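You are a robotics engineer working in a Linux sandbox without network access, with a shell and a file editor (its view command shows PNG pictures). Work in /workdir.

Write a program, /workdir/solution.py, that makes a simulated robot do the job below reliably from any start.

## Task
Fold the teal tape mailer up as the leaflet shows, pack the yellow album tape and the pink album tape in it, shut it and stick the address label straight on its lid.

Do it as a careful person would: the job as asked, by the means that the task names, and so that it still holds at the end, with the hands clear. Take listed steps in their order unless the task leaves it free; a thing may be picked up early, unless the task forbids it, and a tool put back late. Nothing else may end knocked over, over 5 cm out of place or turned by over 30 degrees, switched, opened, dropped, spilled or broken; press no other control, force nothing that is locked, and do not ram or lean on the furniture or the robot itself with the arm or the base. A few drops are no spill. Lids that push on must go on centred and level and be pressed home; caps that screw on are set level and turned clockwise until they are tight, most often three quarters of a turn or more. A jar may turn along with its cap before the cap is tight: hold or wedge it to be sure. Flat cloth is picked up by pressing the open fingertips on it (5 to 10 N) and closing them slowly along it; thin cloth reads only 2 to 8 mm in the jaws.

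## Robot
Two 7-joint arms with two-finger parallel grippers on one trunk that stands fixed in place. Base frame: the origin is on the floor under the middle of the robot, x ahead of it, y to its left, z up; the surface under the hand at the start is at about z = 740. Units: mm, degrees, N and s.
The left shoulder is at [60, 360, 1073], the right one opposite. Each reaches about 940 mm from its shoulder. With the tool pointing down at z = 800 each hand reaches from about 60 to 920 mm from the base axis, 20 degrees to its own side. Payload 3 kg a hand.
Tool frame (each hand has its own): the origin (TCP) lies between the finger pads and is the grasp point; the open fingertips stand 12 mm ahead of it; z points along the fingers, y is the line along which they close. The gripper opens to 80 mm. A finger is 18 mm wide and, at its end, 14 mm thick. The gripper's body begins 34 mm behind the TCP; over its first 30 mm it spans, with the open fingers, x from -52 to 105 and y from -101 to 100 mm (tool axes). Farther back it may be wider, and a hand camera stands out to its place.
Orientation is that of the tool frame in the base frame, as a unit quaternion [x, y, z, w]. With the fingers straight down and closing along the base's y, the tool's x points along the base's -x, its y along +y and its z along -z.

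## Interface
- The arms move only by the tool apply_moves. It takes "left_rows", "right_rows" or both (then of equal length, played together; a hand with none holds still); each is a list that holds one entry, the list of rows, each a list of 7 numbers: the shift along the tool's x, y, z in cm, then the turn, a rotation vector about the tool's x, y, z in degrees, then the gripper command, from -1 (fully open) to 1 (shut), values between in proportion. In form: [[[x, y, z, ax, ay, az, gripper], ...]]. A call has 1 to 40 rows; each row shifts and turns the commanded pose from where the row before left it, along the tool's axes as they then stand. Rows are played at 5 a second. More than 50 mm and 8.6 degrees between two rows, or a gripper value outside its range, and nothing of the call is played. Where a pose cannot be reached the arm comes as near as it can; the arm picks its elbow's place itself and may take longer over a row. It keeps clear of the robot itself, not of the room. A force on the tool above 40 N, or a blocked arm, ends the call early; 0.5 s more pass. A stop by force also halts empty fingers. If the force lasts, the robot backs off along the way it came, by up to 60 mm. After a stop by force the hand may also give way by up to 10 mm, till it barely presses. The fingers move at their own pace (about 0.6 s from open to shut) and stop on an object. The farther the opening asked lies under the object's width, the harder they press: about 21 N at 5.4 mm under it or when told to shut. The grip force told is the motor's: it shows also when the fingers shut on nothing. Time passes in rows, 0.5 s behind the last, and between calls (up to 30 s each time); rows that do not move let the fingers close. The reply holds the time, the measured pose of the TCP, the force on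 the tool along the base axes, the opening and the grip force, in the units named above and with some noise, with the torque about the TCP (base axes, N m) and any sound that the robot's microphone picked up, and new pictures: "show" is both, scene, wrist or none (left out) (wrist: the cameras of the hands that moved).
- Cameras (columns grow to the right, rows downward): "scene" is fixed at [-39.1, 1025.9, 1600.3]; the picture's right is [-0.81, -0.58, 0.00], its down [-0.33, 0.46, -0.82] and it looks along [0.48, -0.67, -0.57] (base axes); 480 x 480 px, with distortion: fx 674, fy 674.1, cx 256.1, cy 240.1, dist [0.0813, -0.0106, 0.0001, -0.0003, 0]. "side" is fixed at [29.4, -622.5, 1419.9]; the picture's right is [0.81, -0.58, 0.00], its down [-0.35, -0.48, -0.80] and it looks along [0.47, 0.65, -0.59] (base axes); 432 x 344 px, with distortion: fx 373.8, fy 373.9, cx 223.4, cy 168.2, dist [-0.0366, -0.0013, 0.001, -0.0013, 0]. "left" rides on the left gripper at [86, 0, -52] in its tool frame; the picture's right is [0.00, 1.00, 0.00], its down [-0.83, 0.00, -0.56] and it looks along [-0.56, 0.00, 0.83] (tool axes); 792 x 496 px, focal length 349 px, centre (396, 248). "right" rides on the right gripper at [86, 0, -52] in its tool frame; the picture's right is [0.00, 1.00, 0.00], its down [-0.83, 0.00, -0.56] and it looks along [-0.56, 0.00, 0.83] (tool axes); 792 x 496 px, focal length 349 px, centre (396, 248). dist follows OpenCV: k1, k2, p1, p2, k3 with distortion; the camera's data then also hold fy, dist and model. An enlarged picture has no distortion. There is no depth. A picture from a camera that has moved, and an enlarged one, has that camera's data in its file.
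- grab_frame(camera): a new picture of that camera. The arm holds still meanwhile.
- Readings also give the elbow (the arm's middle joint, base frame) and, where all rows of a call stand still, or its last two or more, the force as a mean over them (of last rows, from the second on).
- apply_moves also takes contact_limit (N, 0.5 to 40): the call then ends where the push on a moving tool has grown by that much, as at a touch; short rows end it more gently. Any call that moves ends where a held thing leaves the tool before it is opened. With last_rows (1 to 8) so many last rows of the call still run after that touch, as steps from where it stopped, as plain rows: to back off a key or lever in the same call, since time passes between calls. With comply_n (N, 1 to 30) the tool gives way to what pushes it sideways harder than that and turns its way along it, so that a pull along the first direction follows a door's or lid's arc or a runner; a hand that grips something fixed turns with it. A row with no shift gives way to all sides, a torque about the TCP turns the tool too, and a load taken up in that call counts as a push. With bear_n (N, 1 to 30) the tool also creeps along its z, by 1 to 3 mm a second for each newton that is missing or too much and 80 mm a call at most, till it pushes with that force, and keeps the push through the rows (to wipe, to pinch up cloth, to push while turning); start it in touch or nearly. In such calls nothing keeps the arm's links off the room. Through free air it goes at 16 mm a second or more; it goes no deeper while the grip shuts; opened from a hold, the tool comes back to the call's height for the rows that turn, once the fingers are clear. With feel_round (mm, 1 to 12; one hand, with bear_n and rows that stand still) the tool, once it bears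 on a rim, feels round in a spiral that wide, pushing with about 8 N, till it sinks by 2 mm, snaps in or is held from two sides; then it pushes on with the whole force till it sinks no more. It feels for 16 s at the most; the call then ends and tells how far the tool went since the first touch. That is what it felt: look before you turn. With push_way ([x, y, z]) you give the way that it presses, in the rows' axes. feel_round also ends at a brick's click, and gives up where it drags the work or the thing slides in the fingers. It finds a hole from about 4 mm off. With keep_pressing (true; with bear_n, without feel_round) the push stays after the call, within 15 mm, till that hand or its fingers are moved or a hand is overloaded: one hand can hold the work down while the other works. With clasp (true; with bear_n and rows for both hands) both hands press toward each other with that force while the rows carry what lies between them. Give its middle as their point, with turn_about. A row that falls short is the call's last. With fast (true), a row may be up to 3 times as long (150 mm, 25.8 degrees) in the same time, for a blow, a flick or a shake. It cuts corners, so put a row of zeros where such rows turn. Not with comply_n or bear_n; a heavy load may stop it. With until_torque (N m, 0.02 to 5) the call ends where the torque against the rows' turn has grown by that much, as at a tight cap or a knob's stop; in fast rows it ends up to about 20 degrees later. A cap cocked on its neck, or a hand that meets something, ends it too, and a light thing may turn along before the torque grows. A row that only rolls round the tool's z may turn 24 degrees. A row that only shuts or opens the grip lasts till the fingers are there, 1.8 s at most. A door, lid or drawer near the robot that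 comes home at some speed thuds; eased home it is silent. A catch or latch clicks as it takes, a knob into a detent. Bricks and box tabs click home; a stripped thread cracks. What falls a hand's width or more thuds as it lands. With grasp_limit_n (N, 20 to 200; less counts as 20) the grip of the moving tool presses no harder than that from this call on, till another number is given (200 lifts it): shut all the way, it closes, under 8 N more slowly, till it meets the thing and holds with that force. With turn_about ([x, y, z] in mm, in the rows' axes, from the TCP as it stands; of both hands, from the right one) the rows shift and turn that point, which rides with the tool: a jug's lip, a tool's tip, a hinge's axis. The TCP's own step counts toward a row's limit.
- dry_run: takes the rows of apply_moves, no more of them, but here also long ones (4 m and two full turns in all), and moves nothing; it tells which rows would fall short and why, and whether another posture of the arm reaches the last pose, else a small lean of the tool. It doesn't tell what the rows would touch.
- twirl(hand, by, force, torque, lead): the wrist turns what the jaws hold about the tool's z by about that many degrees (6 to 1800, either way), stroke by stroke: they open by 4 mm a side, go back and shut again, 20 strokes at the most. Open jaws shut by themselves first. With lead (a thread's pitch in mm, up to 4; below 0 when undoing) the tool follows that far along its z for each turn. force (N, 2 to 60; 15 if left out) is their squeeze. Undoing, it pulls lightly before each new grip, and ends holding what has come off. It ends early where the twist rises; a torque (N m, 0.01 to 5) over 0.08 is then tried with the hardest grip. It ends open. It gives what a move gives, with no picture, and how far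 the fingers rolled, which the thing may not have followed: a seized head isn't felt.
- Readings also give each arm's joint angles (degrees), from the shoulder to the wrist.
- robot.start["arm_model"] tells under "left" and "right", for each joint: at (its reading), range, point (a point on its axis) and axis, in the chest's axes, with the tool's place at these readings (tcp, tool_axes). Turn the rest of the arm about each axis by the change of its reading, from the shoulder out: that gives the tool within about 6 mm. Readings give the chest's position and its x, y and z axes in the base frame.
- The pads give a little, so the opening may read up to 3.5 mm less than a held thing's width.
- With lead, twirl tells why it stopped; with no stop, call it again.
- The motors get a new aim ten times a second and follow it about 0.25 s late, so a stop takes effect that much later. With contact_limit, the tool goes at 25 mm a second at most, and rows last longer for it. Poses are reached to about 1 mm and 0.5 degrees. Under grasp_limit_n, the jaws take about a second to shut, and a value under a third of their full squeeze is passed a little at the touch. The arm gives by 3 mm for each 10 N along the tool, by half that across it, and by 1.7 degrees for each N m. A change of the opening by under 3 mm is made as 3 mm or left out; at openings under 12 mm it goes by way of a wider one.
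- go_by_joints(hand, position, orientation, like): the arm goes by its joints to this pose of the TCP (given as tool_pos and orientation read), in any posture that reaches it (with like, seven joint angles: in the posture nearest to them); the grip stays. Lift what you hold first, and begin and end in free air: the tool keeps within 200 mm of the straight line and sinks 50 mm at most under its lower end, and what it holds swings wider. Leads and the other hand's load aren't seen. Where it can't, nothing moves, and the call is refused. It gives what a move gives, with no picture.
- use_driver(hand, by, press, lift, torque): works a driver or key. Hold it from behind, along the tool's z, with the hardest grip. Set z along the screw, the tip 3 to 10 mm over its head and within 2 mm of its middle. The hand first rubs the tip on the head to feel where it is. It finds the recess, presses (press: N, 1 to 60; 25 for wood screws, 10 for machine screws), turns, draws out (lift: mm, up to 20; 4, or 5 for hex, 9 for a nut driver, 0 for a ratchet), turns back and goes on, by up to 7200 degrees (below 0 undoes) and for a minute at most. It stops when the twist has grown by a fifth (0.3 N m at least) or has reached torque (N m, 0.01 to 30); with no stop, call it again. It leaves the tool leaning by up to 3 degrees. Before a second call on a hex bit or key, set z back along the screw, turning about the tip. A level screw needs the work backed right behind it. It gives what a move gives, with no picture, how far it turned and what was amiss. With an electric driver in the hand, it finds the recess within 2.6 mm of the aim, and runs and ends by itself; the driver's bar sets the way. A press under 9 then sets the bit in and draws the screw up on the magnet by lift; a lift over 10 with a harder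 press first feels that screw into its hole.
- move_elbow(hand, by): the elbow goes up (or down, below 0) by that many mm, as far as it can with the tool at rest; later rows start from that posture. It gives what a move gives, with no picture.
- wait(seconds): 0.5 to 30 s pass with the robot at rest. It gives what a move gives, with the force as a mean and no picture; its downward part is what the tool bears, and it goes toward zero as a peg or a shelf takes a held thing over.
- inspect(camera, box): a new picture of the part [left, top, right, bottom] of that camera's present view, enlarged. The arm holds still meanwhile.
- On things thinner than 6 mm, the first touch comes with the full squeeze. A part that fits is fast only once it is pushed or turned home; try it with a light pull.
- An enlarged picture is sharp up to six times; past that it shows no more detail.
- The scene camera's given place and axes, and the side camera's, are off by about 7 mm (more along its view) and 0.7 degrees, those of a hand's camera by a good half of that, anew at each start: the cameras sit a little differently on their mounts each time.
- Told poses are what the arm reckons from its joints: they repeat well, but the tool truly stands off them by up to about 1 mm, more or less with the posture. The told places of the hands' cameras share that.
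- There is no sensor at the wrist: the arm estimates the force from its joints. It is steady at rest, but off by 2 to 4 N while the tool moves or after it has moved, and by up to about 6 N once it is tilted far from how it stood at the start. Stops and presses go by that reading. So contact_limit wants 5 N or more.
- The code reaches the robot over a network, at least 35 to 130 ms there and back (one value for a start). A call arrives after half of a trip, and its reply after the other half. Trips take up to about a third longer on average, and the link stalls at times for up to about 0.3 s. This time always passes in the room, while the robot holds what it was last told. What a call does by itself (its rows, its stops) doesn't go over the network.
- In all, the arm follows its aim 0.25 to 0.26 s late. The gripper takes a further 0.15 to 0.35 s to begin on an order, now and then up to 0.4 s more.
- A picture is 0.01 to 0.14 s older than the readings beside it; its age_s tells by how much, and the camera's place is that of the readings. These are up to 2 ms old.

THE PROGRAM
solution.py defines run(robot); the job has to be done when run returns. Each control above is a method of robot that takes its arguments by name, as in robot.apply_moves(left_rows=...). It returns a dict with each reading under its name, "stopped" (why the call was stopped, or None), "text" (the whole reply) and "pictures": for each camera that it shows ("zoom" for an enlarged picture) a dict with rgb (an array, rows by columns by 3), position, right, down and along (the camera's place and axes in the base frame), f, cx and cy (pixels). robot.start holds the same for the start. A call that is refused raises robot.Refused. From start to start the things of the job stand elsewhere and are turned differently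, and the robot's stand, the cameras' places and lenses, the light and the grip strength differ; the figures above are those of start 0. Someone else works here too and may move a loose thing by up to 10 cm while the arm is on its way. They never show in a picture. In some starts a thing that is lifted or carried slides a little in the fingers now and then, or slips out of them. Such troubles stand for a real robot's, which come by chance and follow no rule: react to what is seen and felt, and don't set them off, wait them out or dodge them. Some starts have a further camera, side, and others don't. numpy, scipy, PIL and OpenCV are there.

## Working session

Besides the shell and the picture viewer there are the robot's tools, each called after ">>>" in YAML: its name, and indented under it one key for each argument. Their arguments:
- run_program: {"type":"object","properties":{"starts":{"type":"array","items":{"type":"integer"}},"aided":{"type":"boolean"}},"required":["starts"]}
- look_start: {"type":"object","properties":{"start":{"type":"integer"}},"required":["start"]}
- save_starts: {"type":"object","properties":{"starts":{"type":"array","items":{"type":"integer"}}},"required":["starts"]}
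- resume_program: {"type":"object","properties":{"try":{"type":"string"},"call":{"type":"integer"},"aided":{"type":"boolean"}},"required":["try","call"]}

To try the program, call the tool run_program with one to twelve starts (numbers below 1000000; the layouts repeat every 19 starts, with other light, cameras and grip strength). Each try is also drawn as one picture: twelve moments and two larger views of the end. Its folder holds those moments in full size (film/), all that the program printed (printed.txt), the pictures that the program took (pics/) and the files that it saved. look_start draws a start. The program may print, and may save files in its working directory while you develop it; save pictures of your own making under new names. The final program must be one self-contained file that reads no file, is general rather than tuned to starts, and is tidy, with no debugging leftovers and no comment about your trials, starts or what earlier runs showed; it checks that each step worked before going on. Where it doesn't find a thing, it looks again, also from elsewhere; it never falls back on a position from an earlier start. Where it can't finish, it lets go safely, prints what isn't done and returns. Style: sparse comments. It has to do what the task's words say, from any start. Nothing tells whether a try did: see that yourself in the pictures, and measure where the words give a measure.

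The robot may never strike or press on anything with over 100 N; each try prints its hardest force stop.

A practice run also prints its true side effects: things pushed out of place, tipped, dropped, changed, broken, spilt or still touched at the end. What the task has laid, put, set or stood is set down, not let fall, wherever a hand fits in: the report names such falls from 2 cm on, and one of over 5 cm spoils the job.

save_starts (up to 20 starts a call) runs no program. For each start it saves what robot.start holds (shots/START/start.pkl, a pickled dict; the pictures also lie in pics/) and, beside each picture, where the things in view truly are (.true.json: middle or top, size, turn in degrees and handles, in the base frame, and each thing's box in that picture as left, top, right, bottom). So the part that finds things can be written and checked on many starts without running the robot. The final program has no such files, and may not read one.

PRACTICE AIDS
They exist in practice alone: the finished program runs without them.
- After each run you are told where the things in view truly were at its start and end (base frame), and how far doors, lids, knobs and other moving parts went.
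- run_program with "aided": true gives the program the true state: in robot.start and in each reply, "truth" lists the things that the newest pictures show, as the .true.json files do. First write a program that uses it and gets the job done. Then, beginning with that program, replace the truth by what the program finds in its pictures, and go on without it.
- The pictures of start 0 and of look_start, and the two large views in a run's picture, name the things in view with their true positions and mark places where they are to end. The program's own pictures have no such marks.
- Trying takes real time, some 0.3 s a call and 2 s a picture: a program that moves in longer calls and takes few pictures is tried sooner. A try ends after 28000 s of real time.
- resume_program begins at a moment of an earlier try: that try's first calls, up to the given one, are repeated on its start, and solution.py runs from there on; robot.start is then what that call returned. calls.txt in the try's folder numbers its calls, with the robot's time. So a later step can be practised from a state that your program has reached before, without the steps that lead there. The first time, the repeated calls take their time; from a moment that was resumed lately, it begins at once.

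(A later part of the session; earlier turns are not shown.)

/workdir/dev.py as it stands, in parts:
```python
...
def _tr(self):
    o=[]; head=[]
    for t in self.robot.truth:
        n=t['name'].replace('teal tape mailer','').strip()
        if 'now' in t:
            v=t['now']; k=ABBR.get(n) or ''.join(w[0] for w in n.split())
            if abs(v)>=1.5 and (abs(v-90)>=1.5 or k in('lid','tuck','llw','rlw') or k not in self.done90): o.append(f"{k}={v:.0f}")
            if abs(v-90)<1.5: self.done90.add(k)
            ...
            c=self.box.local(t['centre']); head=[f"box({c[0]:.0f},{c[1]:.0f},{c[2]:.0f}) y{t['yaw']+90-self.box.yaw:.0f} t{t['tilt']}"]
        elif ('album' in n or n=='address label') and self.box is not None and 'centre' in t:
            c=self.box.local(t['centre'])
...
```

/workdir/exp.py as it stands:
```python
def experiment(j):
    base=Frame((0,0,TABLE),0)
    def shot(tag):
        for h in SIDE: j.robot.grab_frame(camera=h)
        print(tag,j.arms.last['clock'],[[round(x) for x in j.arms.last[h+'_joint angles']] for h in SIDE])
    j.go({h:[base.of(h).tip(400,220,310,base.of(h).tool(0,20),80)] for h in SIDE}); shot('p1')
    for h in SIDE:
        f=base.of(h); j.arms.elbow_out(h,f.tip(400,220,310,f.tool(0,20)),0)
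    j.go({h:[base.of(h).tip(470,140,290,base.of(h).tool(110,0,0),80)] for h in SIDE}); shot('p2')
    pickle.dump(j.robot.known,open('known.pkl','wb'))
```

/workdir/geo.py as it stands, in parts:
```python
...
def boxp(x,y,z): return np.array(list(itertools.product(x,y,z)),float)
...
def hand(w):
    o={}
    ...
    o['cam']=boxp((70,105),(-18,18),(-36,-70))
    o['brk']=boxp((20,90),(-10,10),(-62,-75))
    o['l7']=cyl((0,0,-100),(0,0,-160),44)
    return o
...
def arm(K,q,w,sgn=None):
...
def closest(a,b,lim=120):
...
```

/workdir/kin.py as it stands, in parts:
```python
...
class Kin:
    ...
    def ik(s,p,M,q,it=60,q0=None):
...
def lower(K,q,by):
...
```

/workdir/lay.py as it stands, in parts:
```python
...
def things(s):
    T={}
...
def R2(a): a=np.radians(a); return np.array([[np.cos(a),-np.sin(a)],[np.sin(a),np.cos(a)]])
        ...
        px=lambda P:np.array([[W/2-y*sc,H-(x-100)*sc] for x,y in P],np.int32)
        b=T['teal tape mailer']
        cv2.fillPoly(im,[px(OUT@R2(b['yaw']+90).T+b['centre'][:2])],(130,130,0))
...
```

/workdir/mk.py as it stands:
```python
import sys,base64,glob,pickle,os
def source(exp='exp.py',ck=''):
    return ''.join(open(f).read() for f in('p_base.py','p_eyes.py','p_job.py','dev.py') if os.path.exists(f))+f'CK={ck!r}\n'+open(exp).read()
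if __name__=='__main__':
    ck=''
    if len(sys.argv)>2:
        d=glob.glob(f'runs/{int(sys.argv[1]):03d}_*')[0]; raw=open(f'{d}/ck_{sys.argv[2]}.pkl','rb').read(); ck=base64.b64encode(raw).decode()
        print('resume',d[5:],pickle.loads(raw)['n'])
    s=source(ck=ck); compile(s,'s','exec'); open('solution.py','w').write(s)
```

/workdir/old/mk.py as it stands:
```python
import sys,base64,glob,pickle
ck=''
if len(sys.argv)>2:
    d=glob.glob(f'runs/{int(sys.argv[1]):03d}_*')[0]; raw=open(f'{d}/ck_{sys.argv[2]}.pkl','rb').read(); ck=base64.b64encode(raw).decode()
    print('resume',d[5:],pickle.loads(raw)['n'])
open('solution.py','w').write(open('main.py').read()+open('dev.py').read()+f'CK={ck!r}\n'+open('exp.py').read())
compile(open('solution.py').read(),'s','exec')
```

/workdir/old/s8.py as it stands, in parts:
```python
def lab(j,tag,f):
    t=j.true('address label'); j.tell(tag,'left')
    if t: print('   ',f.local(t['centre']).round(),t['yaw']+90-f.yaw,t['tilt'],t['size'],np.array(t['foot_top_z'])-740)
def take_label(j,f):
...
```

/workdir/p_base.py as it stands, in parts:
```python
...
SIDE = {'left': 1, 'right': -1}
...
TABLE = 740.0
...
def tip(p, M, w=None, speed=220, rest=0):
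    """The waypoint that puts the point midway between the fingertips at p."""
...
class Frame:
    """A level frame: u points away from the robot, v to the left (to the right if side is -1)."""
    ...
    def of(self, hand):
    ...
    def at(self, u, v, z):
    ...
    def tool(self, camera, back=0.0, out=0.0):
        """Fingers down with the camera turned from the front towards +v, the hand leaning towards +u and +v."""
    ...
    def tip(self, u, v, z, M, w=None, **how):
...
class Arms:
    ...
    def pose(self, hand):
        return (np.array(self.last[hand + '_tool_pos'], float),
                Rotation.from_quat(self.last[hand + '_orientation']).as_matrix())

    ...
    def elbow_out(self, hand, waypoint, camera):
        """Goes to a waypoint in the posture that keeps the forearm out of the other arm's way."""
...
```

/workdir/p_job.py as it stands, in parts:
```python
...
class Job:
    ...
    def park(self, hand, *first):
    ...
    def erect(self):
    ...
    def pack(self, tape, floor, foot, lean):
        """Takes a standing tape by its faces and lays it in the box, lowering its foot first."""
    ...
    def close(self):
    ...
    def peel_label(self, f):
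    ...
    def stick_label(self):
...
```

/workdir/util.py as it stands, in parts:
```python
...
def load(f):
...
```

View /workdir/v/a.png

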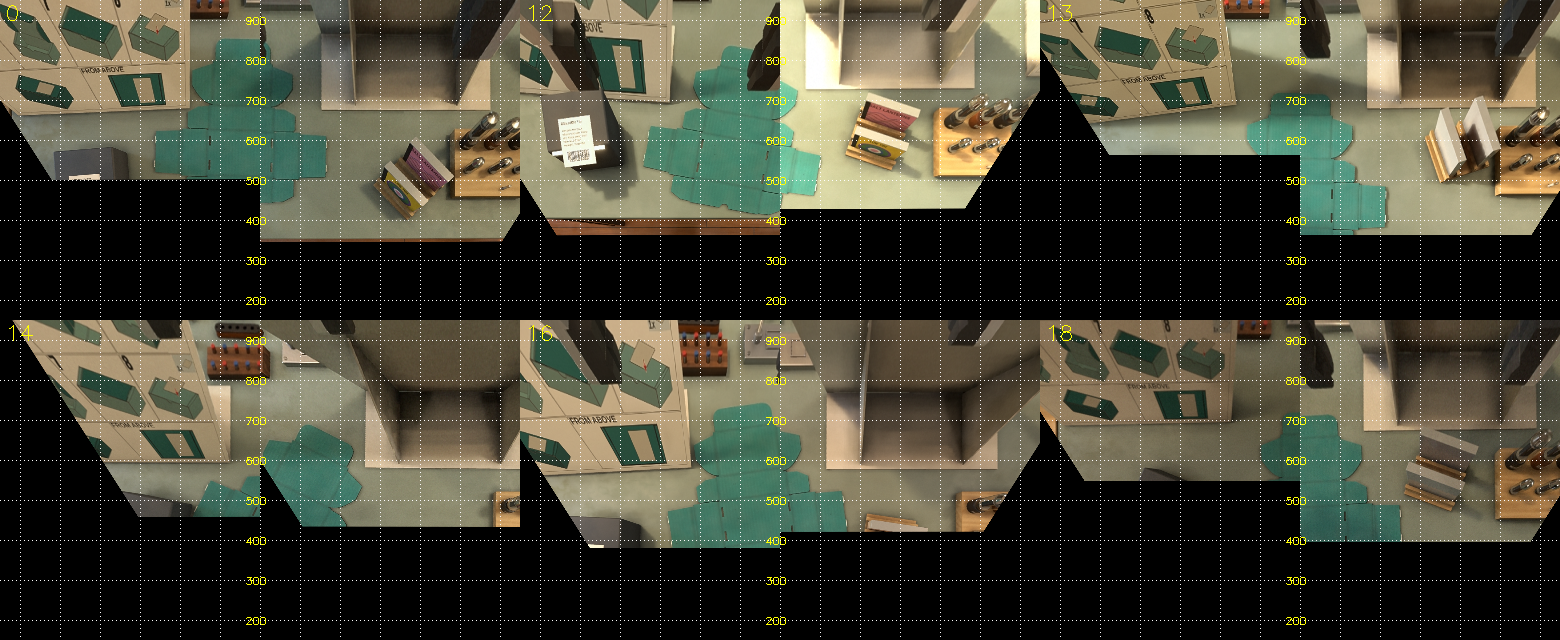

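```bash
cd /workdir && python3 - <<'EOF'
s=open('geo.py').read()
s=s.replace("    o['brk']=","    o['blk']=boxp((-52,-20),(-23,23),(-38,-83))\n    o['brk']=")
open('geo.py','w').write(s)
EOF
cat > mock.py <<'EOF'
import pickle,sys,numpy as np
from geo import *
from lay import things,R2
from mk import source
PICK={0:(776,-370),6:(776,-370),7:(826,-470),10:(826,-420),11:(726,-320),12:(826,-270),13:(776,-370),16:(676,-320),18:(776,-370)}
MAIL={1:(786,435,-90),2:(711,331,-90),7:(797,268,-86),10:(808,342,-90),11:(726,430,-91),12:(796,485,-90),14:(696,285,-90),16:(672,430,-87),17:(715,430,-90)}
def world(s):
    T=things(s)
    if s in PICK: T['pickup leaflet']=dict(name='pickup leaflet',centre=[*PICK[s],873],yaw=90)
    if s in MAIL: T['mailer leaflet']=dict(name='mailer leaflet',centre=[*MAIL[s][:2],873],yaw=MAIL[s][2])
    return T
def obstacles(s):
    T=world(s);O={}
    def put(n,P,t):
        P=np.array(P,float);O[n]=np.c_[P[:,:2]@R2(t['yaw']).T+t['centre'][:2],P[:,2]]
    for n,t in T.items():
        if 'leaflet' in n:
            put(n[:6],[(a,b,z) for a in(-210,210) for b,z in((-96,740),(96,740),(70,1005),(96,1005))],t)
        elif n in('label feeder','tape holder') or 'album' in n:
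            a,c=t['size'][:2]
            if t['tilt']==90: c=t['size'][2]
            put(n[:8],boxp((-a/2,a/2),(-c/2,c/2),t['foot_top_z']),t)
    if 'label fe' not in O:
        t=T['address label']; put('label fe',boxp((-60,60),(-20,98),(740,815)),t)
    px,py=T['pickup leaflet']['centre'][:2]
    O['tubes']=boxp((px-320,px-155),(py-280,py-110),(740,850))
    O['stand']=boxp((-100,165),(-450,450),(600,762))
    return O,T
class Mock:
    Refused=Exception
    def __init__(s,layout,every=2):
        s.start=pickle.load(open(f'/workdir/shots/{layout}/start.pkl','rb'));s.O,s.T=obstacles(layout);s.start['truth']=list(s.T.values())
        s.K={h:Kin(h,s.start) for h in('left','right')};s.q={h:k.at.copy() for h,k in s.K.items()};s.w={h:80 for h in s.K}
        s.cmd={h:(np.array(s.start[h+'_tool_pos']),R.from_quat(s.start[h+'_orientation']).as_matrix()) for h in s.K}
        s.t=0;s.log=[];s.every=every;s.tag='';s.extra={};s.layout=layout
    def reply(s):
        r=dict(stopped=None,text='',clock=s.t,truth=s.start['truth'],pictures={})
        for h in s.K:
            p,M=s.cmd[h];r.update({h+'_tool_pos':p,h+'_orientation':R.from_matrix(M).as_quat(),h+'_width':max(s.w[h],2.8),h+'_force':[0,0,0],h+'_joint angles':s.q[h]})
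        return r
    def apply_moves(s,**k):
        rows={h:k[h+'_rows'][0] for h in s.K if h+'_rows' in k};n=len(next(iter(rows.values())));worst={}
        def note(key,v,what):
            if v<worst.get(key,(1e9,))[0]: worst[key]=(v,what)
        A={h:arm(s.K[h],s.q[h],s.w[h]) for h in s.K}
        for i in range(n):
            for h,rr in rows.items():
                p,M=s.cmd[h];r=np.array(rr[i]);s.cmd[h]=(p+M@r[:3]*10,M@R.from_rotvec(r[3:6],degrees=True).as_matrix());s.w[h]=40*(1-r[6])
                s.q[h],e=s.K[h].ik(*s.cmd[h],s.q[h],25)
                if e>2e-3: note('reach'+h[0].upper(),-e*300,'')
                m=np.minimum(s.q[h]-s.K[h].rng[:,0],s.K[h].rng[:,1]-s.q[h]);note(h[0].upper(),m.min()*3,f'j{m.argmin()+1}')
            if i%s.every==0 or i==n-1:
                for h in rows:
                    A[h]=arm(s.K[h],s.q[h],s.w[h])
                    for o,P in {**s.O,**s.extra}.items():
                        c=closest({n_:v for n_,v in A[h].items() if not(n_[0]=='f' and o in('yellow a','pink alb','label fe') and s.free)},{o:P},30)
                        if len(c)>1: note(h[0].upper()+':'+o,c[0],c[1])
                    z=min((v[:,2].min()-740,n_) for n_,v in A[h].items() if n_[0]!='f');note('table'+h[0].upper(),z[0],z[1])
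                c=closest(A['left'],A['right'],40)
                if len(c)>1: note('arms',c[0],c[1]+'-'+c[2])
        s.t+=n/5+.6;s.log.append((s.tag,worst));return s.reply()
    free=False
    def go_by_joints(s,hand,position,orientation,like):
        M=R.from_quat(orientation).as_matrix();q,e=s.K[hand].ik(np.array(position),M,like,200);s.q[hand]=q;s.cmd[hand]=(np.array(position),M);s.t+=4
        if e>2e-3: s.log.append(('',{'joints':(-e*300,hand)}))
        return s.reply()
    def move_elbow(s,hand,by): s.q[hand]=lower(s.K[hand],s.q[hand],by);s.t+=2;return s.reply()
    def wait(s,seconds): s.t+=seconds;return s.reply()
    def __getattr__(s,k): return lambda **kw:s.reply()
def go(layout,src,lim=12):
    g={};exec(src,g);m=Mock(layout);seen={}
    def tell(self,tag,*h):
        seen[tag]=seen.get(tag,0)+1; tag+="'"*(seen[tag]-1)
        m.log[:]=[(t or tag,w) for t,w in m.log]
    g['Job'].tell=tell;g['Job'].mark=lambda *a:None;g['print']=lambda *a,**k:None;g['MOCK']=m
    g['run'](m);out={}
    for t,w in m.log:
        for k,(v,what) in w.items():
            if v<lim and v<out.get((t,k),(1e9,))[0]: out[t,k]=(v,what)
    return f'{layout} t{m.t:.0f}: '+'; '.join(f'{t} {k} {what} {v:.0f}' for (t,k),(v,what) in out.items())
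if __name__=='__main__':
    from multiprocessing import Pool
    src=source(sys.argv[1])
    L=[int(a) for a in sys.argv[2:]] or range(19)
    with Pool(2) as p:
        for r in p.starmap(go,[(l,src) for l in L]): print(r)
EOF
python3 - <<'EOF'
from mock import *
tab={}
for s in range(19):
    O,T=obstacles(s); px,py=T['pickup leaflet']['centre'][:2]; b=T['teal tape mailer']
    xe=px-420; x=max(xe+72,345)
    lo=max(O['pickup'][:,1].max()+150, max(O[k][:,1].max() for k in O if k[:4] in('tape','yell','pink'))+235)
    hi=min(O['mailer'][:,1].min()-150, O['label fe'][:,1].min()-235)
    mid=(O['pickup'][:,1].max()+O['mailer'][:,1].min())/2
    y=np.clip(mid,lo,hi) if lo<hi else (lo+hi)/2
    tab[s]=(x,round(float(y)))
    print(s,'xe',xe,'box',b['centre'][:2],b['yaw']+90,'site',tab[s],'lo,hi,mid',round(lo),round(hi),round(mid))
open('sites.py','w').write(f'SITES={tab!r}\n')
EOF
cat > e_full.py <<'EOF'
def layout_of(j):
    c=j.true('teal tape mailer')['centre']
    return min(BOXES,key=lambda s:np.hypot(BOXES[s][0]-c[0],BOXES[s][1]-c[1]))
def setup(j,out=True):
    base=Frame((0,0,TABLE),0)
    j.go({h:[base.of(h).tip(400,220,310,base.of(h).tool(0,20),80)] for h in SIDE})
    j.tell('survey')
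    for h in SIDE:
        f=base.of(h); j.arms.elbow_out(h,f.tip(400,220,310,f.tool(0,20)),0)
    j.box=j.tframe('teal tape mailer'); j.site=Frame((*SITES[layout_of(j)],TABLE),0)
    j.holder='left' if j.box.yaw+j.box.origin[1]/8>0 else 'right'
    if ROLE: j.holder=ROLE
def rest(j):
    if 'MOCK' in globals(): MOCK.free=True
    j.pack(j.tframe('yellow album tape',0),2.8,36,35)
    if 'MOCK' in globals(): del MOCK.O['yellow a']
    j.pack(j.tframe('pink album tape',0),19.8,28,43)
    if 'MOCK' in globals(): del MOCK.O['pink alb']
    j.mark('packed')
    j.close()
    j.peel_label(j.tframe('address label'))
    j.mark('label')
    j.stick_label()
    j.go({h:j.park(h) for h in SIDE}); j.tell('end')
def experiment(j):
    setup(j); j.erect(); rest(j)
ROLE=None
EOF
python3 - <<'EOF'
from lay import things
open('sites.py','a').write('BOXES='+repr({s:tuple(things(s)['teal tape mailer']['centre'][:2]) for s in range(19)})+'\n')
EOF
cat sites.py e_full.py > exp.py; time python3 mock.py exp.py
```

```text
0 xe 356 box [568.0, 45.0] -1.0 site (428, 8) lo,hi,mid -10 27 8
1 xe 356.0 box [542.0, 109.0] -12.0 site (428.0, 58) lo,hi,mid 40 75 58
2 xe 306.0 box [467.0, -25.0] -10.0 site (378.0, -44) lo,hi,mid -60 -29 -44
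3 xe 256.0 box [420.0, -22.0] -1.0 site (345, 5) lo,hi,mid -10 19 5
4 xe 306.0 box [496.0, -76.0] 5.0 site (378.0, -46) lo,hi,mid -60 -31 -46
5 xe 256.0 box [368.0, 63.0] -1.0 site (345, 49) lo,hi,mid 40 49 58
6 xe 356 box [533.0, 39.0] -29.0 site (428, 6) lo,hi,mid 6 5 -2
7 xe 406 box [540.0, -81.0] 1.0 site (478, -104) lo,hi,mid -110 -98 -104
8 xe 306.0 box [416.0, -14.0] 16.0 site (378.0, 1) lo,hi,mid -10 11 1
9 xe 256.0 box [352.0, -17.0] -11.0 site (345, -49) lo,hi,mid -60 -38 -49
10 xe 406 box [535.0, -75.0] 17.0 site (478, -39) lo,hi,mid -60 -18 -39
11 xe 306 box [433.0, 53.0] 0.0 site (378, 54) lo,hi,mid 40 68 54
12 xe 406 box [551.0, 123.0] -10.0 site (478, 108) lo,hi,mid 90 125 108
13 xe 356 box [436.0, 10.0] -1.0 site (428, 1) lo,hi,mid -10 12 1
14 xe 256.0 box [408.0, -47.0] -26.0 site (345, -92) lo,hi,mid -110 -75 -92
15 xe 206.0 box [386.0, -57.0] -7.0 site (345, -100) lo,hi,mid -110 -89 -100
16 xe 256 box [447.0, 59.0] 8.0 site (345, 53) lo,hi,mid 40 65 53
17 xe 306.0 box [496.0, 36.0] 8.0 site (378.0, 55) lo,hi,mid 40 70 55
18 xe 356 box [437.0, -33.0] 2.0 site (428, 10) lo,hi,mid -10 16 10
0 t340: tilt R j4 11; flat tableL body 11; tilt' L j4 0; l100' L j2 0; flat' L j2 0; r90' L j2 0; v77' L j2 0; v63' L j2 0; v52'' L j2 0; v47' L j2 0; v52''' L j2 0; v57' L j2 0; sq' L j2 0; press' L j2 0; home' L j2 0; rolled' L j2 0; tray L j2 0; tape' R:tubes body 1; steady L j2 0; steady' L j2 0; steady' R j7 7; wing' L j2 0; wsq' L j2 0; woff' L j2 0; tuck L j2 0; bent L j2 0; bent arms body-body 0; palm L j2 0; creased L j2 0; lean R j7 7; c48 L j2 0; c68 L j2 0; shut L j2 0; closed L j2 0; lab L j2 0; labpinch L j2 1; peeled L j2 0; laid L j4 0; laid reachL  -1; labhold arms body-blk 12; away L j2 2; end L j2 2
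1 t342: flat tableL body 11; tilt' L j4 0; l100' L j4 2; flat' L j2 3; r90' L j2 3; v77' L j2 3; v63' L j2 3; v52'' L j2 3; v47' L j2 3; v52''' L j2 3; v57' L j2 3; sq' L j2 3; press' L j2 3; home' L j2 3; rolled' L j2 3; tray L j2 3; tray R j6 0; tray reachR  -141; tape reachR  -120; tape R j6 0; tape R:tubes body 0; in reachR  -105; in R j5 0; in R:tubes body 7; out R j6 0; out reachR  -14; tape' R j5 0; tape' reachR  -102; tape' R:pickup l6 2; in' reachR  -127; in' R j5 0; in' R:pickup cam 8; out' R j6 0; out' reachR  -16; steady reachR  -141; steady R j6 0; steady L j2 3; wing reachR  -114; wing R j6 0; wing R:pickup l6 2; wsq R j5 0; woff R j5 0; woff reachR  -47; steady' L j4 3; steady' reachR  -63; steady' R j6 0; wing' L j2 3; wing' L:label fe cam 10; wsq' L j2 3; woff' L j2 3; tuck L j2 3; bent L j2 2; bent arms body-body 0; palm L j2 2; creased L j2 2; lean R j7 0; c48 L j2 2; c68 L j2 2; shut L j2 2; closed L j2 2; lab L j2 2; labpinch L j2 2; peeled L j2 2; laid L j2 2; laid R j1 4; labhold R j1 3; labhold arms body-blk 12; away L j4 1; stuck R j1 7; end L j2 2
2 t340: hold R:pickup l6 0; slid R:pickup l6 0; lid R:pickup l6 0; off R:pickup l6 0; tilt L j4 2; l100 L j4 9; flat tableR body 11; handed' R j4 9; fe' R j4 3; fef' R j2 11; tilt' R j4 0; tilt' reachR  -32; l100' R j7 1; flat' R j7 0; flat' reachR  -22; r90' reachR  -49; r90' R j6 0; v77' reachR  -55; v77' R j6 0; v63' reachR  -54; v63' R j6 0; v52'' reachR  -54; v52'' R j6 0; v47' reachR  -60; v47' R j6 0; v52''' reachR  -64; v52''' R j6 0; v57' reachR  -69; v57' R j6 0; sq' reachR  -67; sq' R j6 0; press' reachR  -63; press' R j6 0; home' reachR  -58; home' R j6 0; rolled' reachR  -98; rolled' R j6 0; tray reachR  -102; tray R j6 0; tape reachR  -86; tape R j6 0; tape R:pickup body 0; in reachR  -113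; in R j1 0; in R:pickup body 0; out R j7 0; tape' R j5 0; tape' reachR  -59; tape' R:tubes cam 5; in' reachR  -89; in' R j1 0; out' R j7 0; steady R j7 0; steady reachR  -102; wing reachR  -82; wing R j6 0; wing R:pickup l6 7; wing R:tubes l5p 7; wsq R j5 0; woff R j5 0; woff R:tubes l5p 8; woff reachR  -48; steady' reachR  -46; steady' R j5 0; bent arms body-body 0; lean R j4 0; lean reachR  -33; lab L j4 2; labpinch L j4 10; peeled L j4 7; laid L j4 9; labhold arms body-blk 12; away L j2 8; stuck arms blk-l5p 0; end L j2 7
3 t340: hold R:pickup l6 0; slid R:pickup l6 0; lid R:pickup l6 0; off R:pickup l6 0; be R j4 9; be140 R:yellow a body 0; handed L j4 6; be' L j4 8; fe L j4 2; tilt L j4 0; tilt R:stand body 12; tilt reachL  -60; l100 reachL  -3; l100 L j4 0; flat L j3 0; flat tableR body 11; flat reachL  -25; flat R:stand body 3; u97 reachL  -301; u97 L j6 0; u97 R:stand body 10; square reachL  -303; square L j6 0; r90 reachL  -52; r90 L j6 0; v77 reachL  -57; v77 L j6 0; v63 reachL  -56; v63 L j6 0; v52 reachL  -57; v52 L j6 0; v47 reachL  -76; v47 L j6 0; v52' L j3 0; v57 L j3 0; sq L j3 0; press L j3 0; home L j3 0; rolled L j3 0; take' L j3 0; handed' L j3 0; handed' R j4 8; fe' R j4 3; fef' R j2 7; tilt' L j3 0; tilt' R j4 0; tilt' reachR  -50; l100' R j7 0; flat' R j3 0; flat' L j3 0; flat' reachR  -28; r90' L j3 0; r90' reachR  -53; r90' R j6 0; v77' reachR  -60; v77' R j6 0; v63' reachR  -59; v63' R j6 0; v52'' reachR  -62; v52'' R j6 0; v47' reachR  -78; v47' R j7 0; v52''' R j3 0; v52''' arms l6-l5p 0; v57' R j3 0; v57' arms l6-l5p 8; sq' L j3 0; sq' R j3 0; sq' arms l6-l5p 5; press' R j3 0; press' arms l6-l5p 0; home' R j3 0; home' arms l6-l5p 0; rolled' R j3 0; rolled' arms l5p-l5p 7; tray L j3 0; tray R j3 0; tray reachL  -35; tape R j3 0; in R j3 0; out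 R j3 0; tape' R j3 0; tape' R:pickup body 9; in' R j3 0; in' R:pickup body 9; out' R j3 0; steady R j3 0; steady reachL  -2; steady L j4 0; wing R j3 0; wsq R j3 0; woff R j3 0; steady' L j4 0; steady' reachL  -12; steady' reachR  -55; steady' R j3 0; wing' reachL  -26; wing' L j4 0; wing' L:label fe cam 0; wsq' L j2 10; woff' L j2 10; woff' L:label fe cam 0; bent arms body-body 0; lean R j4 0; lean reachR  -21; closed R j4 12; lab L j4 0; lab reachL  -78; labpinch L j4 0; labpinch reachL  -1; peeled L j4 0; laid reachL  -181; laid L j4 0; labhold arms body-blk 12; away L j6 0; away reachL  -24; end reachL  -81; end L j3 0
4 t343: hold R:pickup body 0; slid R:pickup l6 0; lid R:pickup body 0; off R:pickup l6 0; be140 R:yellow a body 9; be140' L:label fe body 0; tilt L j4 6; flat tableR body 11; handed' R j4 9; fe' R j4 2; fef' R j2 8; tilt' R j4 0; tilt' reachR  -33; l100' R j7 1; flat' R j7 0; flat' reachR  -21; r90' reachR  -48; r90' R j6 0; v77' reachR  -54; v77' R j6 0; v63' reachR  -53; v63' R j6 0; v52'' reachR  -53; v52'' R j6 0; v47' reachR  -60; v47' R j6 0; v52''' reachR  -63; v52''' R j6 0; v57' reachR  -68; v57' R j6 0; sq' reachR  -66; sq' R j6 0; press' reachR  -62; press' R j6 0; home' reachR  -57; home' R j6 0; rolled' reachR  -97; rolled' R j6 0; tray reachR  -101; tray R j6 0; tape reachR  -87; tape R j6 0; in reachR  -90; in R j5 0; out R j7 0; tape' R j5 0; tape' reachR  -58; in' reachR  -88; in' R j1 0; out' R j7 0; steady R j6 0; steady reachR  -101; steady L j7 3; wing reachR  -82; wing R j6 0; wing R:pickup l6 7; wing R:tubes l5p 5; wsq R j5 0; woff R j5 0; woff R:tubes l5p 6; woff reachR  -49; steady' L j7 3; steady' reachR  -45; steady' R j5 0; wing' L j4 4; wing' L:label fe cam 0; woff' L:label fe cam 0; bent arms body-body 0; lean R j4 0; lean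 reachR  -40; shut L j3 11; closed L j3 11; lab L j4 0; lab reachL  -47; labpinch L j3 0; peeled L j3 0; laid L j3 0; labhold arms body-blk 12; away L j3 0; end L j3 0
5 t340: hop R:stand body 10; scoop R:stand body 10; T138 R:pickup l6 10; be L j4 0; be reachL  -5; be L:label fe cam 1; be1 L j2 0; be140 L j2 0; be140 L:label fe body 0; bef L j2 0; take L j2 0; handed L j2 0; be' R:pink alb l5p 2; be1' R:pink alb l5p 6; be140' R:yellow a body 7; tilt L j2 0; tilt R j4 0; tilt L:stand body 11; tilt reachR  -6; l100 R j7 1; flat R j4 0; flat L j5 0; flat tableL body 11; flat L:stand body 1; u97 L j2 0; u97 R j3 1; u97 L:stand body 9; lean7 L j2 0; square R j3 1; r90 R j3 1; v77 R j3 1; v63 R j3 1; v52 R j3 1; v47 R j3 1; v52' R j3 1; v57 R j3 1; sq L j2 0; sq R j3 1; press R j3 1; home R j3 1; rolled R j3 1; take' R j3 1; handed' L j4 0; handed' R j3 1; handed' reachL  -25; fe' reachL  -40; fe' L j4 0; fef' L j2 4; tilt' L j4 0; tilt' R j3 1; tilt' reachL  -90; l100' reachL  -27; l100' L j4 0; flat' L j1 0; flat' R j3 1; flat' reachL  -19; r90' R j3 1; r90' reachL  -37; r90' L j6 0; v77' reachL  -43; v77' L j6 0; v63' reachL  -42; v63' L j6 0; v52'' reachL  -43; v52'' L j6 0; v47' reachL  -50; v47' L j6 0; v52''' reachL  -54; v52''' L j6 0; v57' reachL  -59; v57' L j6 0; sq' reachL  -57; sq' L j6 0; sq' R j3 1; press' reachL  -66; press' L j6 0; home' reachL  -68; home' L j7 0; rolled' reachL  -88; rolled' L j6 0; tray reachL  -99; tray L j6 0; tray R j3 1; tape R j3 1; in R j3 1; out R j3 1; tape' R j4 0; tape' R:tubes body 10; in' R j4 0; out' R j3 0; steady R j3 0; steady reachL  -82; steady L j6 0; wing R j3 0; wsq R j3 0; woff R j3 0; steady' L j7 0; steady' reachL  -48; steady' R j4 0; steady' reachR  -14; steady' arms body-body 9; wing' reachL  -65; wing' L j4 0; wing'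 L:label fe cam 0; wsq' L j2 0; woff' L j2 0; woff' L:label fe cam 0; tuck L j2 0; bent L j2 0; bent arms body-body 0; palm L j2 0; creased L j2 0; lean R j4 0; c48 L j2 0; c68 L j2 0; shut L j2 0; closed L j2 0; closed R j4 7; lab reachL  -204; lab L j2 0; labpinch reachL  -9; labpinch L j4 0; peeled reachL  -7; peeled L j4 0; laid L j7 0; labhold arms body-blk 12; away L j7 0; away reachL  -9; end reachL  -99; end L j6 0
6 t343: hold R:pickup l6 0; slid R:pickup l6 0; lid R:pickup l6 3; off R:pickup l6 0; be140' L:label fe body 10; tilt L j4 0; l100 L j2 0; flat L j2 0; flat tableR body 11; u97 L j2 0; square L j2 0; r90 L j2 0; v77 L j2 0; v63 L j2 0; v52 L j2 0; v47 L j2 0; v52' L j2 0; v57 L j2 0; sq L j2 0; press L j2 0; home L j2 0; rolled L j2 0; take' L j2 0; handed' L j2 0; tilt' L j2 0; tilt' R j4 7; flat' L j2 0; r90' L j2 0; sq' L j2 0; tray L j2 0; tape R:pickup cam 0; in R:pickup cam 0; tape' R:pickup cam 7; in' R:pickup cam 7; steady L j2 0; wing R j2 10; wsq R j2 11; woff R j2 11; steady' L j2 0; wing' L j2 0; wing' L:label fe cam 0; wsq' L j2 0; woff' L j2 0; woff' L:label fe cam 0; tuck L j2 0; bent L j2 0; bent arms body-body 0; palm L j2 0; creased L j2 0; c48 L j2 0; c68 L j2 0; shut L j2 0; closed L j2 0; lab L j2 0; labpinch L j2 0; peeled L j2 0; laid L j2 0; labhold arms body-blk 12; away L j2 0; end L j2 0
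7 t342: lid R:pickup body 8; off R:pickup body 6; be140 R:yellow a body 1; flat tableR body 11; tilt' R j4 9; wing R j2 11; wsq R j2 11; woff R j2 11; wing' L:label fe cam 4; bent arms body-body 0; lab L j4 0; lab reachL  -109; labpinch reachL  -104; labpinch L j3 0; peeled reachL  -94; peeled L j3 0; laid reachL  -15; laid L j6 0; labhold arms body-blk 12; away L j5 0; away reachL  -17; end reachL  -147; end L j5 0
8 t341: tilt R j4 0; tilt reachR  -7; l100 R j7 1; flat R j7 0; flat tableL body 11; flat reachR  -34; u97 reachR  -306; u97 R j6 0; u97 R:pickup body 0; square reachR  -306; square R j6 0; r90 reachR  -64; r90 R j6 0; v77 reachR  -68; v77 R j6 0; v63 reachR  -67; v63 R j6 0; v52 reachR  -69; v52 R j6 0; v47 reachR  -78; v47 R j6 0; v52' reachR  -121; v52' R j6 0; v57 reachR  -172; v57 R j7 0; sq reachR  -170; sq R j6 0; press reachR  -166; press R j6 0; home reachR  -164; home R j6 0; rolled reachR  -167; rolled R j6 0; take' reachR  -93; take' R j6 0; handed' R j3 0; tilt' L j4 0; tilt' R j3 0; tilt' reachR  -173; tilt' reachL  -8; l100' L j7 1; flat' L j7 0; flat' reachR  -129; flat' R j3 0; flat' reachL  -34; r90' R j3 1; r90' reachL  -60; r90' L j6 0; v77' reachL  -67; v77' L j6 0; v63' reachL  -66; v63' L j6 0; v52'' reachL  -68; v52'' L j6 0; v47' reachL  -77; v47' L j6 0; v52''' reachL  -95; v52''' L j6 0; v57' reachL  -169; v57' L j7 0; sq' reachL  -168; sq' L j6 0; sq' R j3 1; press' reachL  -165; press' L j6 0; home' reachL  -163; home' L j6 0; rolled' reachL  -165; rolled' L j6 0; tray reachL  -115; tray L j6 0; tray R j6 0; tray reachR  -116; tape reachR  -98; tape R j6 0; tape R:pickup l6 1; in reachR  -100; in R j1 0; in R:pickup l6 9; out R j7 2; tape' R j5 0; tape' reachR  -56; tape' R:tubes body 1; in' R j1 0; in' reachR  -87; out' R j6 0; out'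 reachR  -4; steady reachR  -116; steady R j6 0; steady reachL  -99; steady L j6 0; wing reachR  -92; wing R j6 0; wing R:pickup l6 3; wing R:tubes l5p 2; wsq R j5 0; woff R j5 0; woff R:tubes l5p 4; woff reachR  -39; steady' L j4 0; steady' reachR  -45; steady' R j6 0; wing' L j4 0; bent arms body-body 0; lean R j4 0; closed R j4 12; lab L j4 0; lab reachL  -109; labpinch L j5 1; peeled L j5 1; laid L j7 0; labhold arms body-blk 12; away L j7 0; away reachL  -12; end reachL  -115; end L j6 0
9 t341: hop L:stand body 10; scoop L:stand body 10; lid R:pickup l6 0; off R:pickup l6 0; be R j4 0; be reachR  -5; be1 R j2 0; be140 R j2 0; be140 R:pink alb body 11; bef R j2 0; take R j2 0; handed R j2 0; be140' L:label fe body 0; tilt L j4 0; tilt R j2 0; tilt R:stand body 12; tilt reachL  -6; l100 L j7 1; flat L j4 0; flat R j5 0; flat tableR body 11; flat R:stand body 3; u97 L j3 1; u97 R j2 0; u97 R:stand body 10; lean7 R j2 0; square L j3 1; r90 L j3 1; v77 L j3 1; v63 L j3 1; v52 L j3 1; v47 L j3 1; v52' L j3 1; v57 L j3 1; sq L j3 1; sq R j2 0; press L j3 1; home L j3 1; rolled L j3 1; take' L j3 1; handed' L j3 1; handed' R j4 0; handed' reachR  -25; fe' reachR  -41; fe' R j4 0; fef' R j2 4; tilt' L j3 1; tilt' R j4 0; tilt' reachR  -90; l100' reachR  -27; l100' R j4 0; flat' R j1 0; flat' L j3 1; flat' reachR  -19; r90' L j3 1; r90' reachR  -37; r90' R j6 0; v77' reachR  -43; v77' R j6 0; v63' reachR  -42; v63' R j6 0; v52'' reachR  -43; v52'' R j6 0; v47' reachR  -50; v47' R j6 0; v52''' reachR  -54; v52''' R j6 0; v57' reachR  -59; v57' R j6 0; sq' L j3 1; sq' reachR  -57; sq' R j6 0; press' reachR  -53; press' R j6 0; home' reachR  -66; home' R j7 0; rolled' reachR  -88; rolled' R j6 0; tray L j3 1; tray reachR  -99; tray R j6 0; tape reachR  -101; tape R j6 0; tape R:tubes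 body 9; in reachR  -133; in R j6 0; out R j7 1; tape' R j6 0; tape' reachR  -115; in' reachR  -150; in' R j6 0; out' R j7 2; steady R j6 0; steady reachR  -99; steady L j7 0; steady reachL  -4; wing reachR  -79; wing R j6 0; wing R:pickup l6 0; wing R:tubes l5p 0; wsq R j5 0; woff R j5 0; woff R:tubes l5p 2; woff reachR  -43; steady' L j7 0; steady' reachR  -57; steady' R j5 0; wing' L j4 0; wing' reachL  -1; wing' L:label fe cam 0; woff' L:label fe cam 0; tuck L j3 11; bent L j3 11; bent arms body-body 0; palm L j3 11; creased L j3 11; lean R j7 0; lean reachR  -83; c48 L j3 12; shut L j3 8; closed L j3 8; closed R j2 1; lab L j4 0; lab reachL  -76; labpinch L j3 0; peeled L j3 0; laid L j3 0; laid R j2 1; labhold R j2 1; labhold arms body-blk 12; away L j3 0; stuck R j2 1; end L j3 0; end R j2 1
10 t341: lid reachL  -10; off reachL  -395; off L j4 0; off arms f--l7 0; T138 arms f--l7 0; turned arms f+u-l5p 0; be reachL  -827; be L j4 0; be tableL body -55; be arms f--l6 0; be L:mailer body 0; be1 reachL  -321; be1 L j2 0; be1 L:mailer body 0; be1 tableL body -45; be140 reachL  -355; be140 L j2 0; be140 L:mailer l6 0; be140 tableL body -54; bef reachL  -308; bef L j2 0; bef tableL blk -30; take reachL  -347; take L j2 0; take L:mailer body 3; take tableL body -65; handed reachL  -326; handed L j2 0; handed tableL body -59; handed arms l5p-body 0; be140' arms l5p-body 2; bef' arms l5p-body 0; fef arms l5p-body 0; tilt reachL  -365; tilt L j2 0; tilt tableL body -63; tilt arms l5p-body 0; flat reachL  -364; flat L j2 0; flat tableL body -62; flat arms l5p-body 6; u97 reachL  -349; u97 L j2 0; u97 tableL body -57; u97 arms l6-f+ 0; lean7 reachL  -312; lean7 L j2 0; lean7 tableL body -61; lean7 arms l5p-f+ 0; square arms l5p-f+ 0; sq reachL  -295; sq L j2 0; sq tableL body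 -61; handed' reachL  -373; handed' L j2 0; handed' tableL body -66; fe' reachL  -375; fe' L j2 0; fe' tableL blk -30; fef' reachL  -308; fef' L j2 0; fef' tableL blk -30; tilt' reachL  -425; tilt' L j2 0; tilt' tableL body -63; tilt' arms l7-body 0; l100' reachL  -400; l100' L j2 0; l100' tableL body -62; l100' arms l7-body 0; l100' L:mailer body 0; flat' reachL  -436; flat' L j2 0; flat' L:mailer body 0; flat' tableL blk -37; r90' reachL  -353; r90' L j2 0; r90' L:mailer l7 0; r90' tableL blk -37; v77' reachL  -306; v77' L j2 0; v77' tableL blk -37; v63' reachL  -296; v63' L j2 0; v63' tableL blk -38; v52'' reachL  -283; v52'' L j2 0; v52'' tableL body -41; v47' reachL  -263; v47' L j2 0; v47' tableL body -49; v47' arms l5p-body 5; v52''' reachL  -243; v52''' L j2 0; v52''' tableL body -50; v52''' arms l5p-body 0; v57' reachL  -237; v57' L j2 0; v57' tableL body -54; v57' arms l5p-body 0; sq' reachL  -236; sq' L j2 0; sq' tableL body -53; sq' arms l5p-body 0; press' reachL  -235; press' L j2 0; press' tableL body -53; press' arms l5p-body 0; home' reachL  -230; home' L j2 0; home' tableL body -52; home' arms l5p-body 0; rolled' reachL  -280; rolled' L j2 0; rolled' tableL body -54; rolled' arms l5p-body 0; tray reachL  -449; tray L j2 0; tray tableL body -43; tray arms l5p-body 11; tape R:pickup body 0; in R:pickup body 0; steady reachL  -659; steady L j4 0; steady tableL body -67; wing arms l6-f- 0; wsq arms l7-cam 0; woff arms l7-cam 0; steady' reachL  -428; steady' L j2 0; steady' tableL body -66; steady' arms l6-f- 0; wing' reachL  -487; wing' L j2 0; wing' tableL body -60; wing' arms cam-f+ 0; wing' L:label fe cam 0; wing' L:mailer body 0; wsq' reachL  -248; wsq' L j2 0; wsq' L:mailer l7 0; wsq' tableL cam -12; woff' reachL  -446; woff' L j2 0; woff' L:label fe cam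 0; woff' L:mailer l7 0; woff' tableL body -47; tuck reachL  -422; tuck L j4 0; tuck L:mailer body 0; bent reachL  -586; bent L j4 0; palm reachL  -275; palm L j4 0; creased reachL  -271; creased L j4 0; c48 reachL  -418; c48 L j4 0; c48 L:mailer blk 5; c68 reachL  -566; c68 L j4 0; c68 L:mailer blk 0; shut reachL  -519; shut L j4 0; shut L:mailer f- 0; closed reachL  -449; closed L j4 0; closed L:mailer body 0; lab reachL  -611; lab L j4 0; lab L:mailer body 0; lab tableL body -63; labpinch reachL  -382; labpinch L j2 0; labpinch L:mailer f+ 0; labpinch tableL cam -44; peeled reachL  -426; peeled L j2 0; peeled L:mailer f+ 0; peeled tableL cam -47; laid reachL  -503; laid L j2 0; laid L:label fe body 0; laid L:mailer f+ 0; laid tableL body -57; laid arms l6-f+ 0; away reachL  -460; away L j2 0; away tableL body -25; stuck arms l5-l5p 0; end reachL  -541; end L j2 0; end tableL blk -12; end arms f+-body 0
11 t341: tilt R j4 9; flat tableL body 11; handed' L j4 7; fe' L j2 0; fef' L j2 0; tilt' L j4 0; tilt' reachL  -36; l100' L j7 1; flat' L j7 0; flat' reachL  -19; r90' reachL  -46; r90' L j6 0; v77' reachL  -52; v77' L j6 0; v63' reachL  -51; v63' L j6 0; v52'' reachL  -50; v52'' L j6 0; v47' reachL  -56; v47' L j6 0; v52''' reachL  -60; v52''' L j6 0; v57' reachL  -65; v57' L j6 0; sq' reachL  -63; sq' L j6 0; press' reachL  -59; press' L j6 0; home' reachL  -54; home' L j6 0; rolled' reachL  -94; rolled' L j6 0; tray reachL  -99; tray L j6 0; tray R j6 0; tray reachR  -135; tape reachR  -115; tape R j6 0; tape R:pickup body 0; in reachR  -123; in R j5 0; in R:pickup body 0; out R j6 0; out reachR  -24; tape' R j5 0; tape' reachR  -74; tape' R:pickup l6 0; in' reachR  -101; in' R j5 0; in' R:pickup l6 9; out' R j6 0; out' reachR  -34; steady reachR  -135; steady R j6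 0; steady reachL  -87; steady L j6 0; wing reachR  -106; wing R j6 0; wing R:pickup l6 1; wing R:tubes l5p 6; wsq R j5 1; woff R j6 0; woff R:tubes l5p 8; woff reachR  -31; steady' L j6 0; steady' reachL  -28; steady' reachR  -111; steady' R j6 0; wing' reachL  -29; wing' L j4 0; bent arms body-body 0; lean R j1 0; lean reachR  -23; c68 arms l5-l5 0; lab L j6 2; labpinch L j6 3; peeled L j6 4; laid L j4 0; laid reachL  -48; labhold arms body-blk 12; away L j3 0; away arms l5p-l5p 0; away reachL  -12; stuck arms l5p-l5p 0; end reachL  -83; end L j3 0; end arms l6-l5p 0
12 t339: flat tableL body 11; tilt' L j4 8; tape' R:pickup body 0; in' R:pickup body 0; wing' L:label fe cam 0; woff' L:label fe cam 0; bent arms body-body 0; labhold arms body-blk 12; away L j4 10
13 t340: tilt R j4 10; flat tableL body 11; tilt' L j4 4; tape R:tubes body 1; steady' R j7 0; wing' L j2 10; wing' L:label fe cam 0; wsq' L j2 11; woff' L j2 11; woff' L:label fe cam 0; bent arms body-body 0; lean R j3 0; closed R j3 2; lab L j4 0; labpinch L j2 0; peeled L j2 0; laid L j4 0; laid R j3 2; labhold R j3 2; labhold arms body-blk 12; away L j2 2; stuck R j3 2; end L j2 2; end R j3 2
14 t342: hold R:pickup l6 0; slid R:pickup l6 0; lid R:pickup l6 0; off R:pickup l6 0; be R j2 0; be reachR  -28; be1 R j2 0; be140 R j2 0; bef R j2 0; take R j4 0; take reachR  -6; be140' L:label fe body 10; tilt L j7 10; tilt R j4 5; tilt R:stand body 12; flat R j4 2; flat tableR body 11; flat R:stand body 3; u97 R j4 1; u97 R:stand body 10; lean7 R j2 2; sq R j2 2; handed' R j4 0; handed' reachR  -55; fe' reachR  -82; fe' R j4 0; fef' R j6 1; tilt' R j4 0; tilt' reachR  -146; l100' reachR  -120; l100' R j4 0; flat' reachR  -60; flat' R j4 0; r90' R j6 0; v77' R j6 0; v63' R j6 0; v52'' R j6 0; v47' R j6 0; v52''' R j6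 0; v57' R j6 0; sq' R j6 0; press' R j6 0; home' R j6 0; rolled' R j6 0; tray R j6 0; tray reachR  -80; tape reachR  -68; tape R j5 0; in R j5 0; in reachR  -64; out R j6 0; tape' R j6 0; tape' reachR  -36; tape' R:tubes body 1; in' R j5 0; in' reachR  -70; out' R j6 0; steady R j6 0; steady reachR  -80; steady L j7 8; wing reachR  -129; wing R j5 0; wing R:pickup l5p 0; wsq reachR  -22; wsq R j6 0; woff reachR  -109; woff R j6 0; steady' L j7 8; steady' reachR  -34; steady' R j6 0; steady' arms body-l6 0; wing' arms body-l6 5; wing' L:label fe cam 0; woff' L:label fe cam 0; tuck arms f+u-l5p 0; bent arms body-l6 0; palm arms body-l6 0; creased arms body-l6 0; lean R j7 0; lean arms f--l6 0; lean reachR  -12; closed R j6 0; closed reachR  -80; lab L j4 0; lab reachL  -47; labpinch L j5 1; peeled L j7 1; laid L j5 0; laid reachR  -567; laid R j5 0; laid arms body-body 0; laid reachL  -14; labhold reachR  -523; labhold R j2 0; labhold arms body-l7 0; away L j5 0; away arms body-l7 0; away reachL  -18; stuck reachR  -442; stuck R j6 0; stuck arms blk-body 0; end reachL  -89; end L j5 0; end reachR  -148; end R j6 0; end arms l6-l6 0
15 t341: hold R:pickup l5 0; slid R:pickup l6 6; lid R:pickup body 0; off R:pickup l6 11; be R j2 0; be reachR  -29; be1 R j2 0; be140 R j4 0; be140 reachR  -1; bef R j2 0; take R j4 0; take reachR  -12; handed R j4 5; be' L:label fe l5p 4; be1' L:label fe l5p 4; fe L j7 10; tilt L j7 0; tilt R j4 0; tilt R:stand body 12; l100 L j7 0; flat L j7 0; flat R j4 0; flat tableR body 11; flat reachR  -2; flat R:stand body 3; u97 R j4 0; u97 R:stand body 10; lean7 R j2 0; sq R j2 0; handed' R j4 0; handed' reachR  -58; fe' reachR  -89; fe' R j4 0; fef' R j6 1; tilt' R j4 0; tilt' reachR  -152; l100' reachR  -126; l100' R j4 0; flat' reachR  -59; flat'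 R j4 0; r90' reachR  -22; r90' R j6 0; v77' reachR  -29; v77' R j6 0; v63' reachR  -27; v63' R j6 0; v52'' reachR  -25; v52'' R j6 0; v47' reachR  -29; v47' R j6 0; v52''' reachR  -32; v52''' R j6 0; v57' reachR  -37; v57' R j6 0; sq' reachR  -34; sq' R j6 0; press' reachR  -30; press' R j6 0; home' reachR  -25; home' R j6 0; rolled' reachR  -68; rolled' R j6 0; tray L j3 10; tray reachR  -86; tray R j6 0; tape reachR  -75; tape R j5 0; tape R:pickup l6 0; in R j5 0; in R:pickup l6 0; in reachR  -79; out R j7 0; tape' R j1 0; tape' reachR  -36; tape' R:tubes cam 2; in' R j5 0; in' reachR  -71; out' R j1 0; out' reachR  -3; steady R j6 0; steady reachR  -86; steady L j7 0; wing reachR  -81; wing R j5 0; wing R:pickup body 0; wing R:tubes l5p 1; wsq R j5 0; wsq R:pickup l6 0; woff R j5 0; woff R:pickup l6 0; woff R:tubes l5p 3; woff reachR  -58; steady' L j3 0; steady' reachR  -55; steady' R j5 0; wing' L j3 0; wsq' L j3 0; woff' L j3 0; tuck L j3 0; tuck arms l5p-l5 5; bent L j3 0; bent arms body-body 0; palm L j3 0; creased L j3 0; lean R j4 0; lean reachR  -55; c48 L j3 0; c68 L j3 0; shut L j3 0; closed L j3 0; closed R j5 0; closed reachR  -86; lab L j4 0; lab reachL  -307; labpinch reachL  -159; labpinch L j3 0; peeled reachL  -232; peeled L j3 0; laid reachL  -69; laid L j4 0; laid reachR  -313; laid R j5 0; laid R:pickup body 0; labhold reachR  -287; labhold R j3 0; labhold R:pickup body 0; stuck reachR  -232; stuck R j3 0; stuck R:pickup l5p 0; end reachR  -86; end R j5 0
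16 t339: T138 R:pickup l6 8; be L j2 0; be reachL  -9; be1 L j2 0; be140 L j2 0; bef L j2 0; take L j2 0; handed L j2 0; be140' R:pink alb body 0; tilt L j5 0; tilt R j4 0; tilt L:stand body 11; tilt reachR  -2; l100 R j7 2; flat R j4 0; flat L j5 0; flat tableL body 11; flat L:stand body 1; u97 L j2 0; u97 R j4 4; u97 L:stand body 9; lean7 L j2 0; sq L j2 0; handed' L j4 0; handed' reachL  -30; fe' reachL  -45; fe' L j4 0; fef' L j2 3; tilt' L j4 0; tilt' reachL  -92; l100' reachL  -28; l100' L j4 0; flat' L j1 0; flat' R j3 12; flat' reachL  -19; r90' R j3 11; r90' reachL  -36; r90' L j6 0; v77' reachL  -42; v77' L j6 0; v63' reachL  -41; v63' L j6 0; v52'' reachL  -41; v52'' L j6 0; v47' reachL  -48; v47' L j6 0; v52''' reachL  -52; v52''' L j6 0; v57' reachL  -57; v57' L j6 0; sq' reachL  -55; sq' L j6 0; sq' R j3 11; press' reachL  -51; press' L j6 0; home' reachL  -44; home' L j7 0; rolled' reachL  -86; rolled' L j6 0; tray reachL  -98; tray L j6 0; tray R j3 7; tape R j3 7; in R j3 5; out R j3 5; tape' R j3 5; in' R j3 4; out' R j3 4; steady R j3 4; steady reachL  -80; steady L j6 0; wing R j3 5; wsq R j3 8; woff R j3 6; steady' L j4 0; steady' reachL  -64; steady' R j4 0; steady' reachR  -3; wing' reachL  -68; wing' L j4 0; wing' L:label fe cam 0; wsq' L j2 0; woff' L j2 0; woff' L:label fe cam 1; tuck L j2 0; bent L j2 0; bent arms body-body 0; palm L j2 0; creased L j2 0; lean R j4 0; c48 L j2 0; c68 L j2 0; shut L j2 0; closed L j2 0; closed R j4 8; lab L j2 0; lab reachL  -266; labpinch reachL  -117; labpinch L j1 0; peeled reachL  -148; peeled L j1 0; laid reachL  -564; laid L j1 0; away reachL  -563; away L j1 0; end reachL  -300; end L j1 0
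17 t340: tilt R j4 7; flat tableL body 11; handed' L j4 7; fe' L j4 0; fef' L j2 0; tilt' L j4 0; tilt' reachL  -36; l100' L j7 1; flat' L j7 0; flat' reachL  -19; r90' reachL  -46; r90' L j6 0; v77' reachL  -52; v77' L j6 0; v63' reachL  -51; v63' L j6 0; v52'' reachL  -50; v52'' L j6 0; v47' reachL  -56; v47' L j6 0; v52''' reachL  -60; v52''' L j6 0; v57' reachL  -65; v57' L j6 0; sq' reachL  -63; sq' L j6 0; press' reachL  -59; press' L j6 0; home' reachL  -53; home' L j6 0; rolled' reachL  -94; rolled' L j6 0; tray reachL  -99; tray L j6 0; tape' R:tubes body 11; steady reachL  -80; steady L j6 0; steady' L j6 0; steady' reachL  -28; wing' reachL  -29; wing' L j4 0; wing' L:label fe cam 0; woff' L:label fe cam 0; bent arms body-body 0; lab L j4 0; lab reachL  -32; labpinch L j2 0; peeled L j4 0; laid L j4 0; labhold arms body-blk 12; away L j2 0; away reachL  -40; end reachL  -20; end L j2 0
18 t340: lid R:pickup l6 6; off R:pickup l6 1; be140' L:label fe body 0; tilt L j4 9; flat tableR body 11; tilt' R j4 7; tape R:pickup body 0; in R:pickup body 0; steady L j7 0; wing R j2 11; woff R j2 12; steady' L j7 0; wing' L j4 5; wing' L:label fe cam 0; woff' L:label fe cam 0; bent arms body-body 0; shut L j3 10; closed L j3 10; lab L j4 0; lab reachL  -125; labpinch reachL  -121; labpinch L j1 0; peeled reachL  -106; peeled L j1 0; laid reachL  -33; laid L j4 0; labhold arms body-blk 12; away L j3 0; stuck arms l5p-l6 4; end reachL  -93; end L j3 0
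real	1m4.445s
user	2m5.157s
sys	0m0.239s
```

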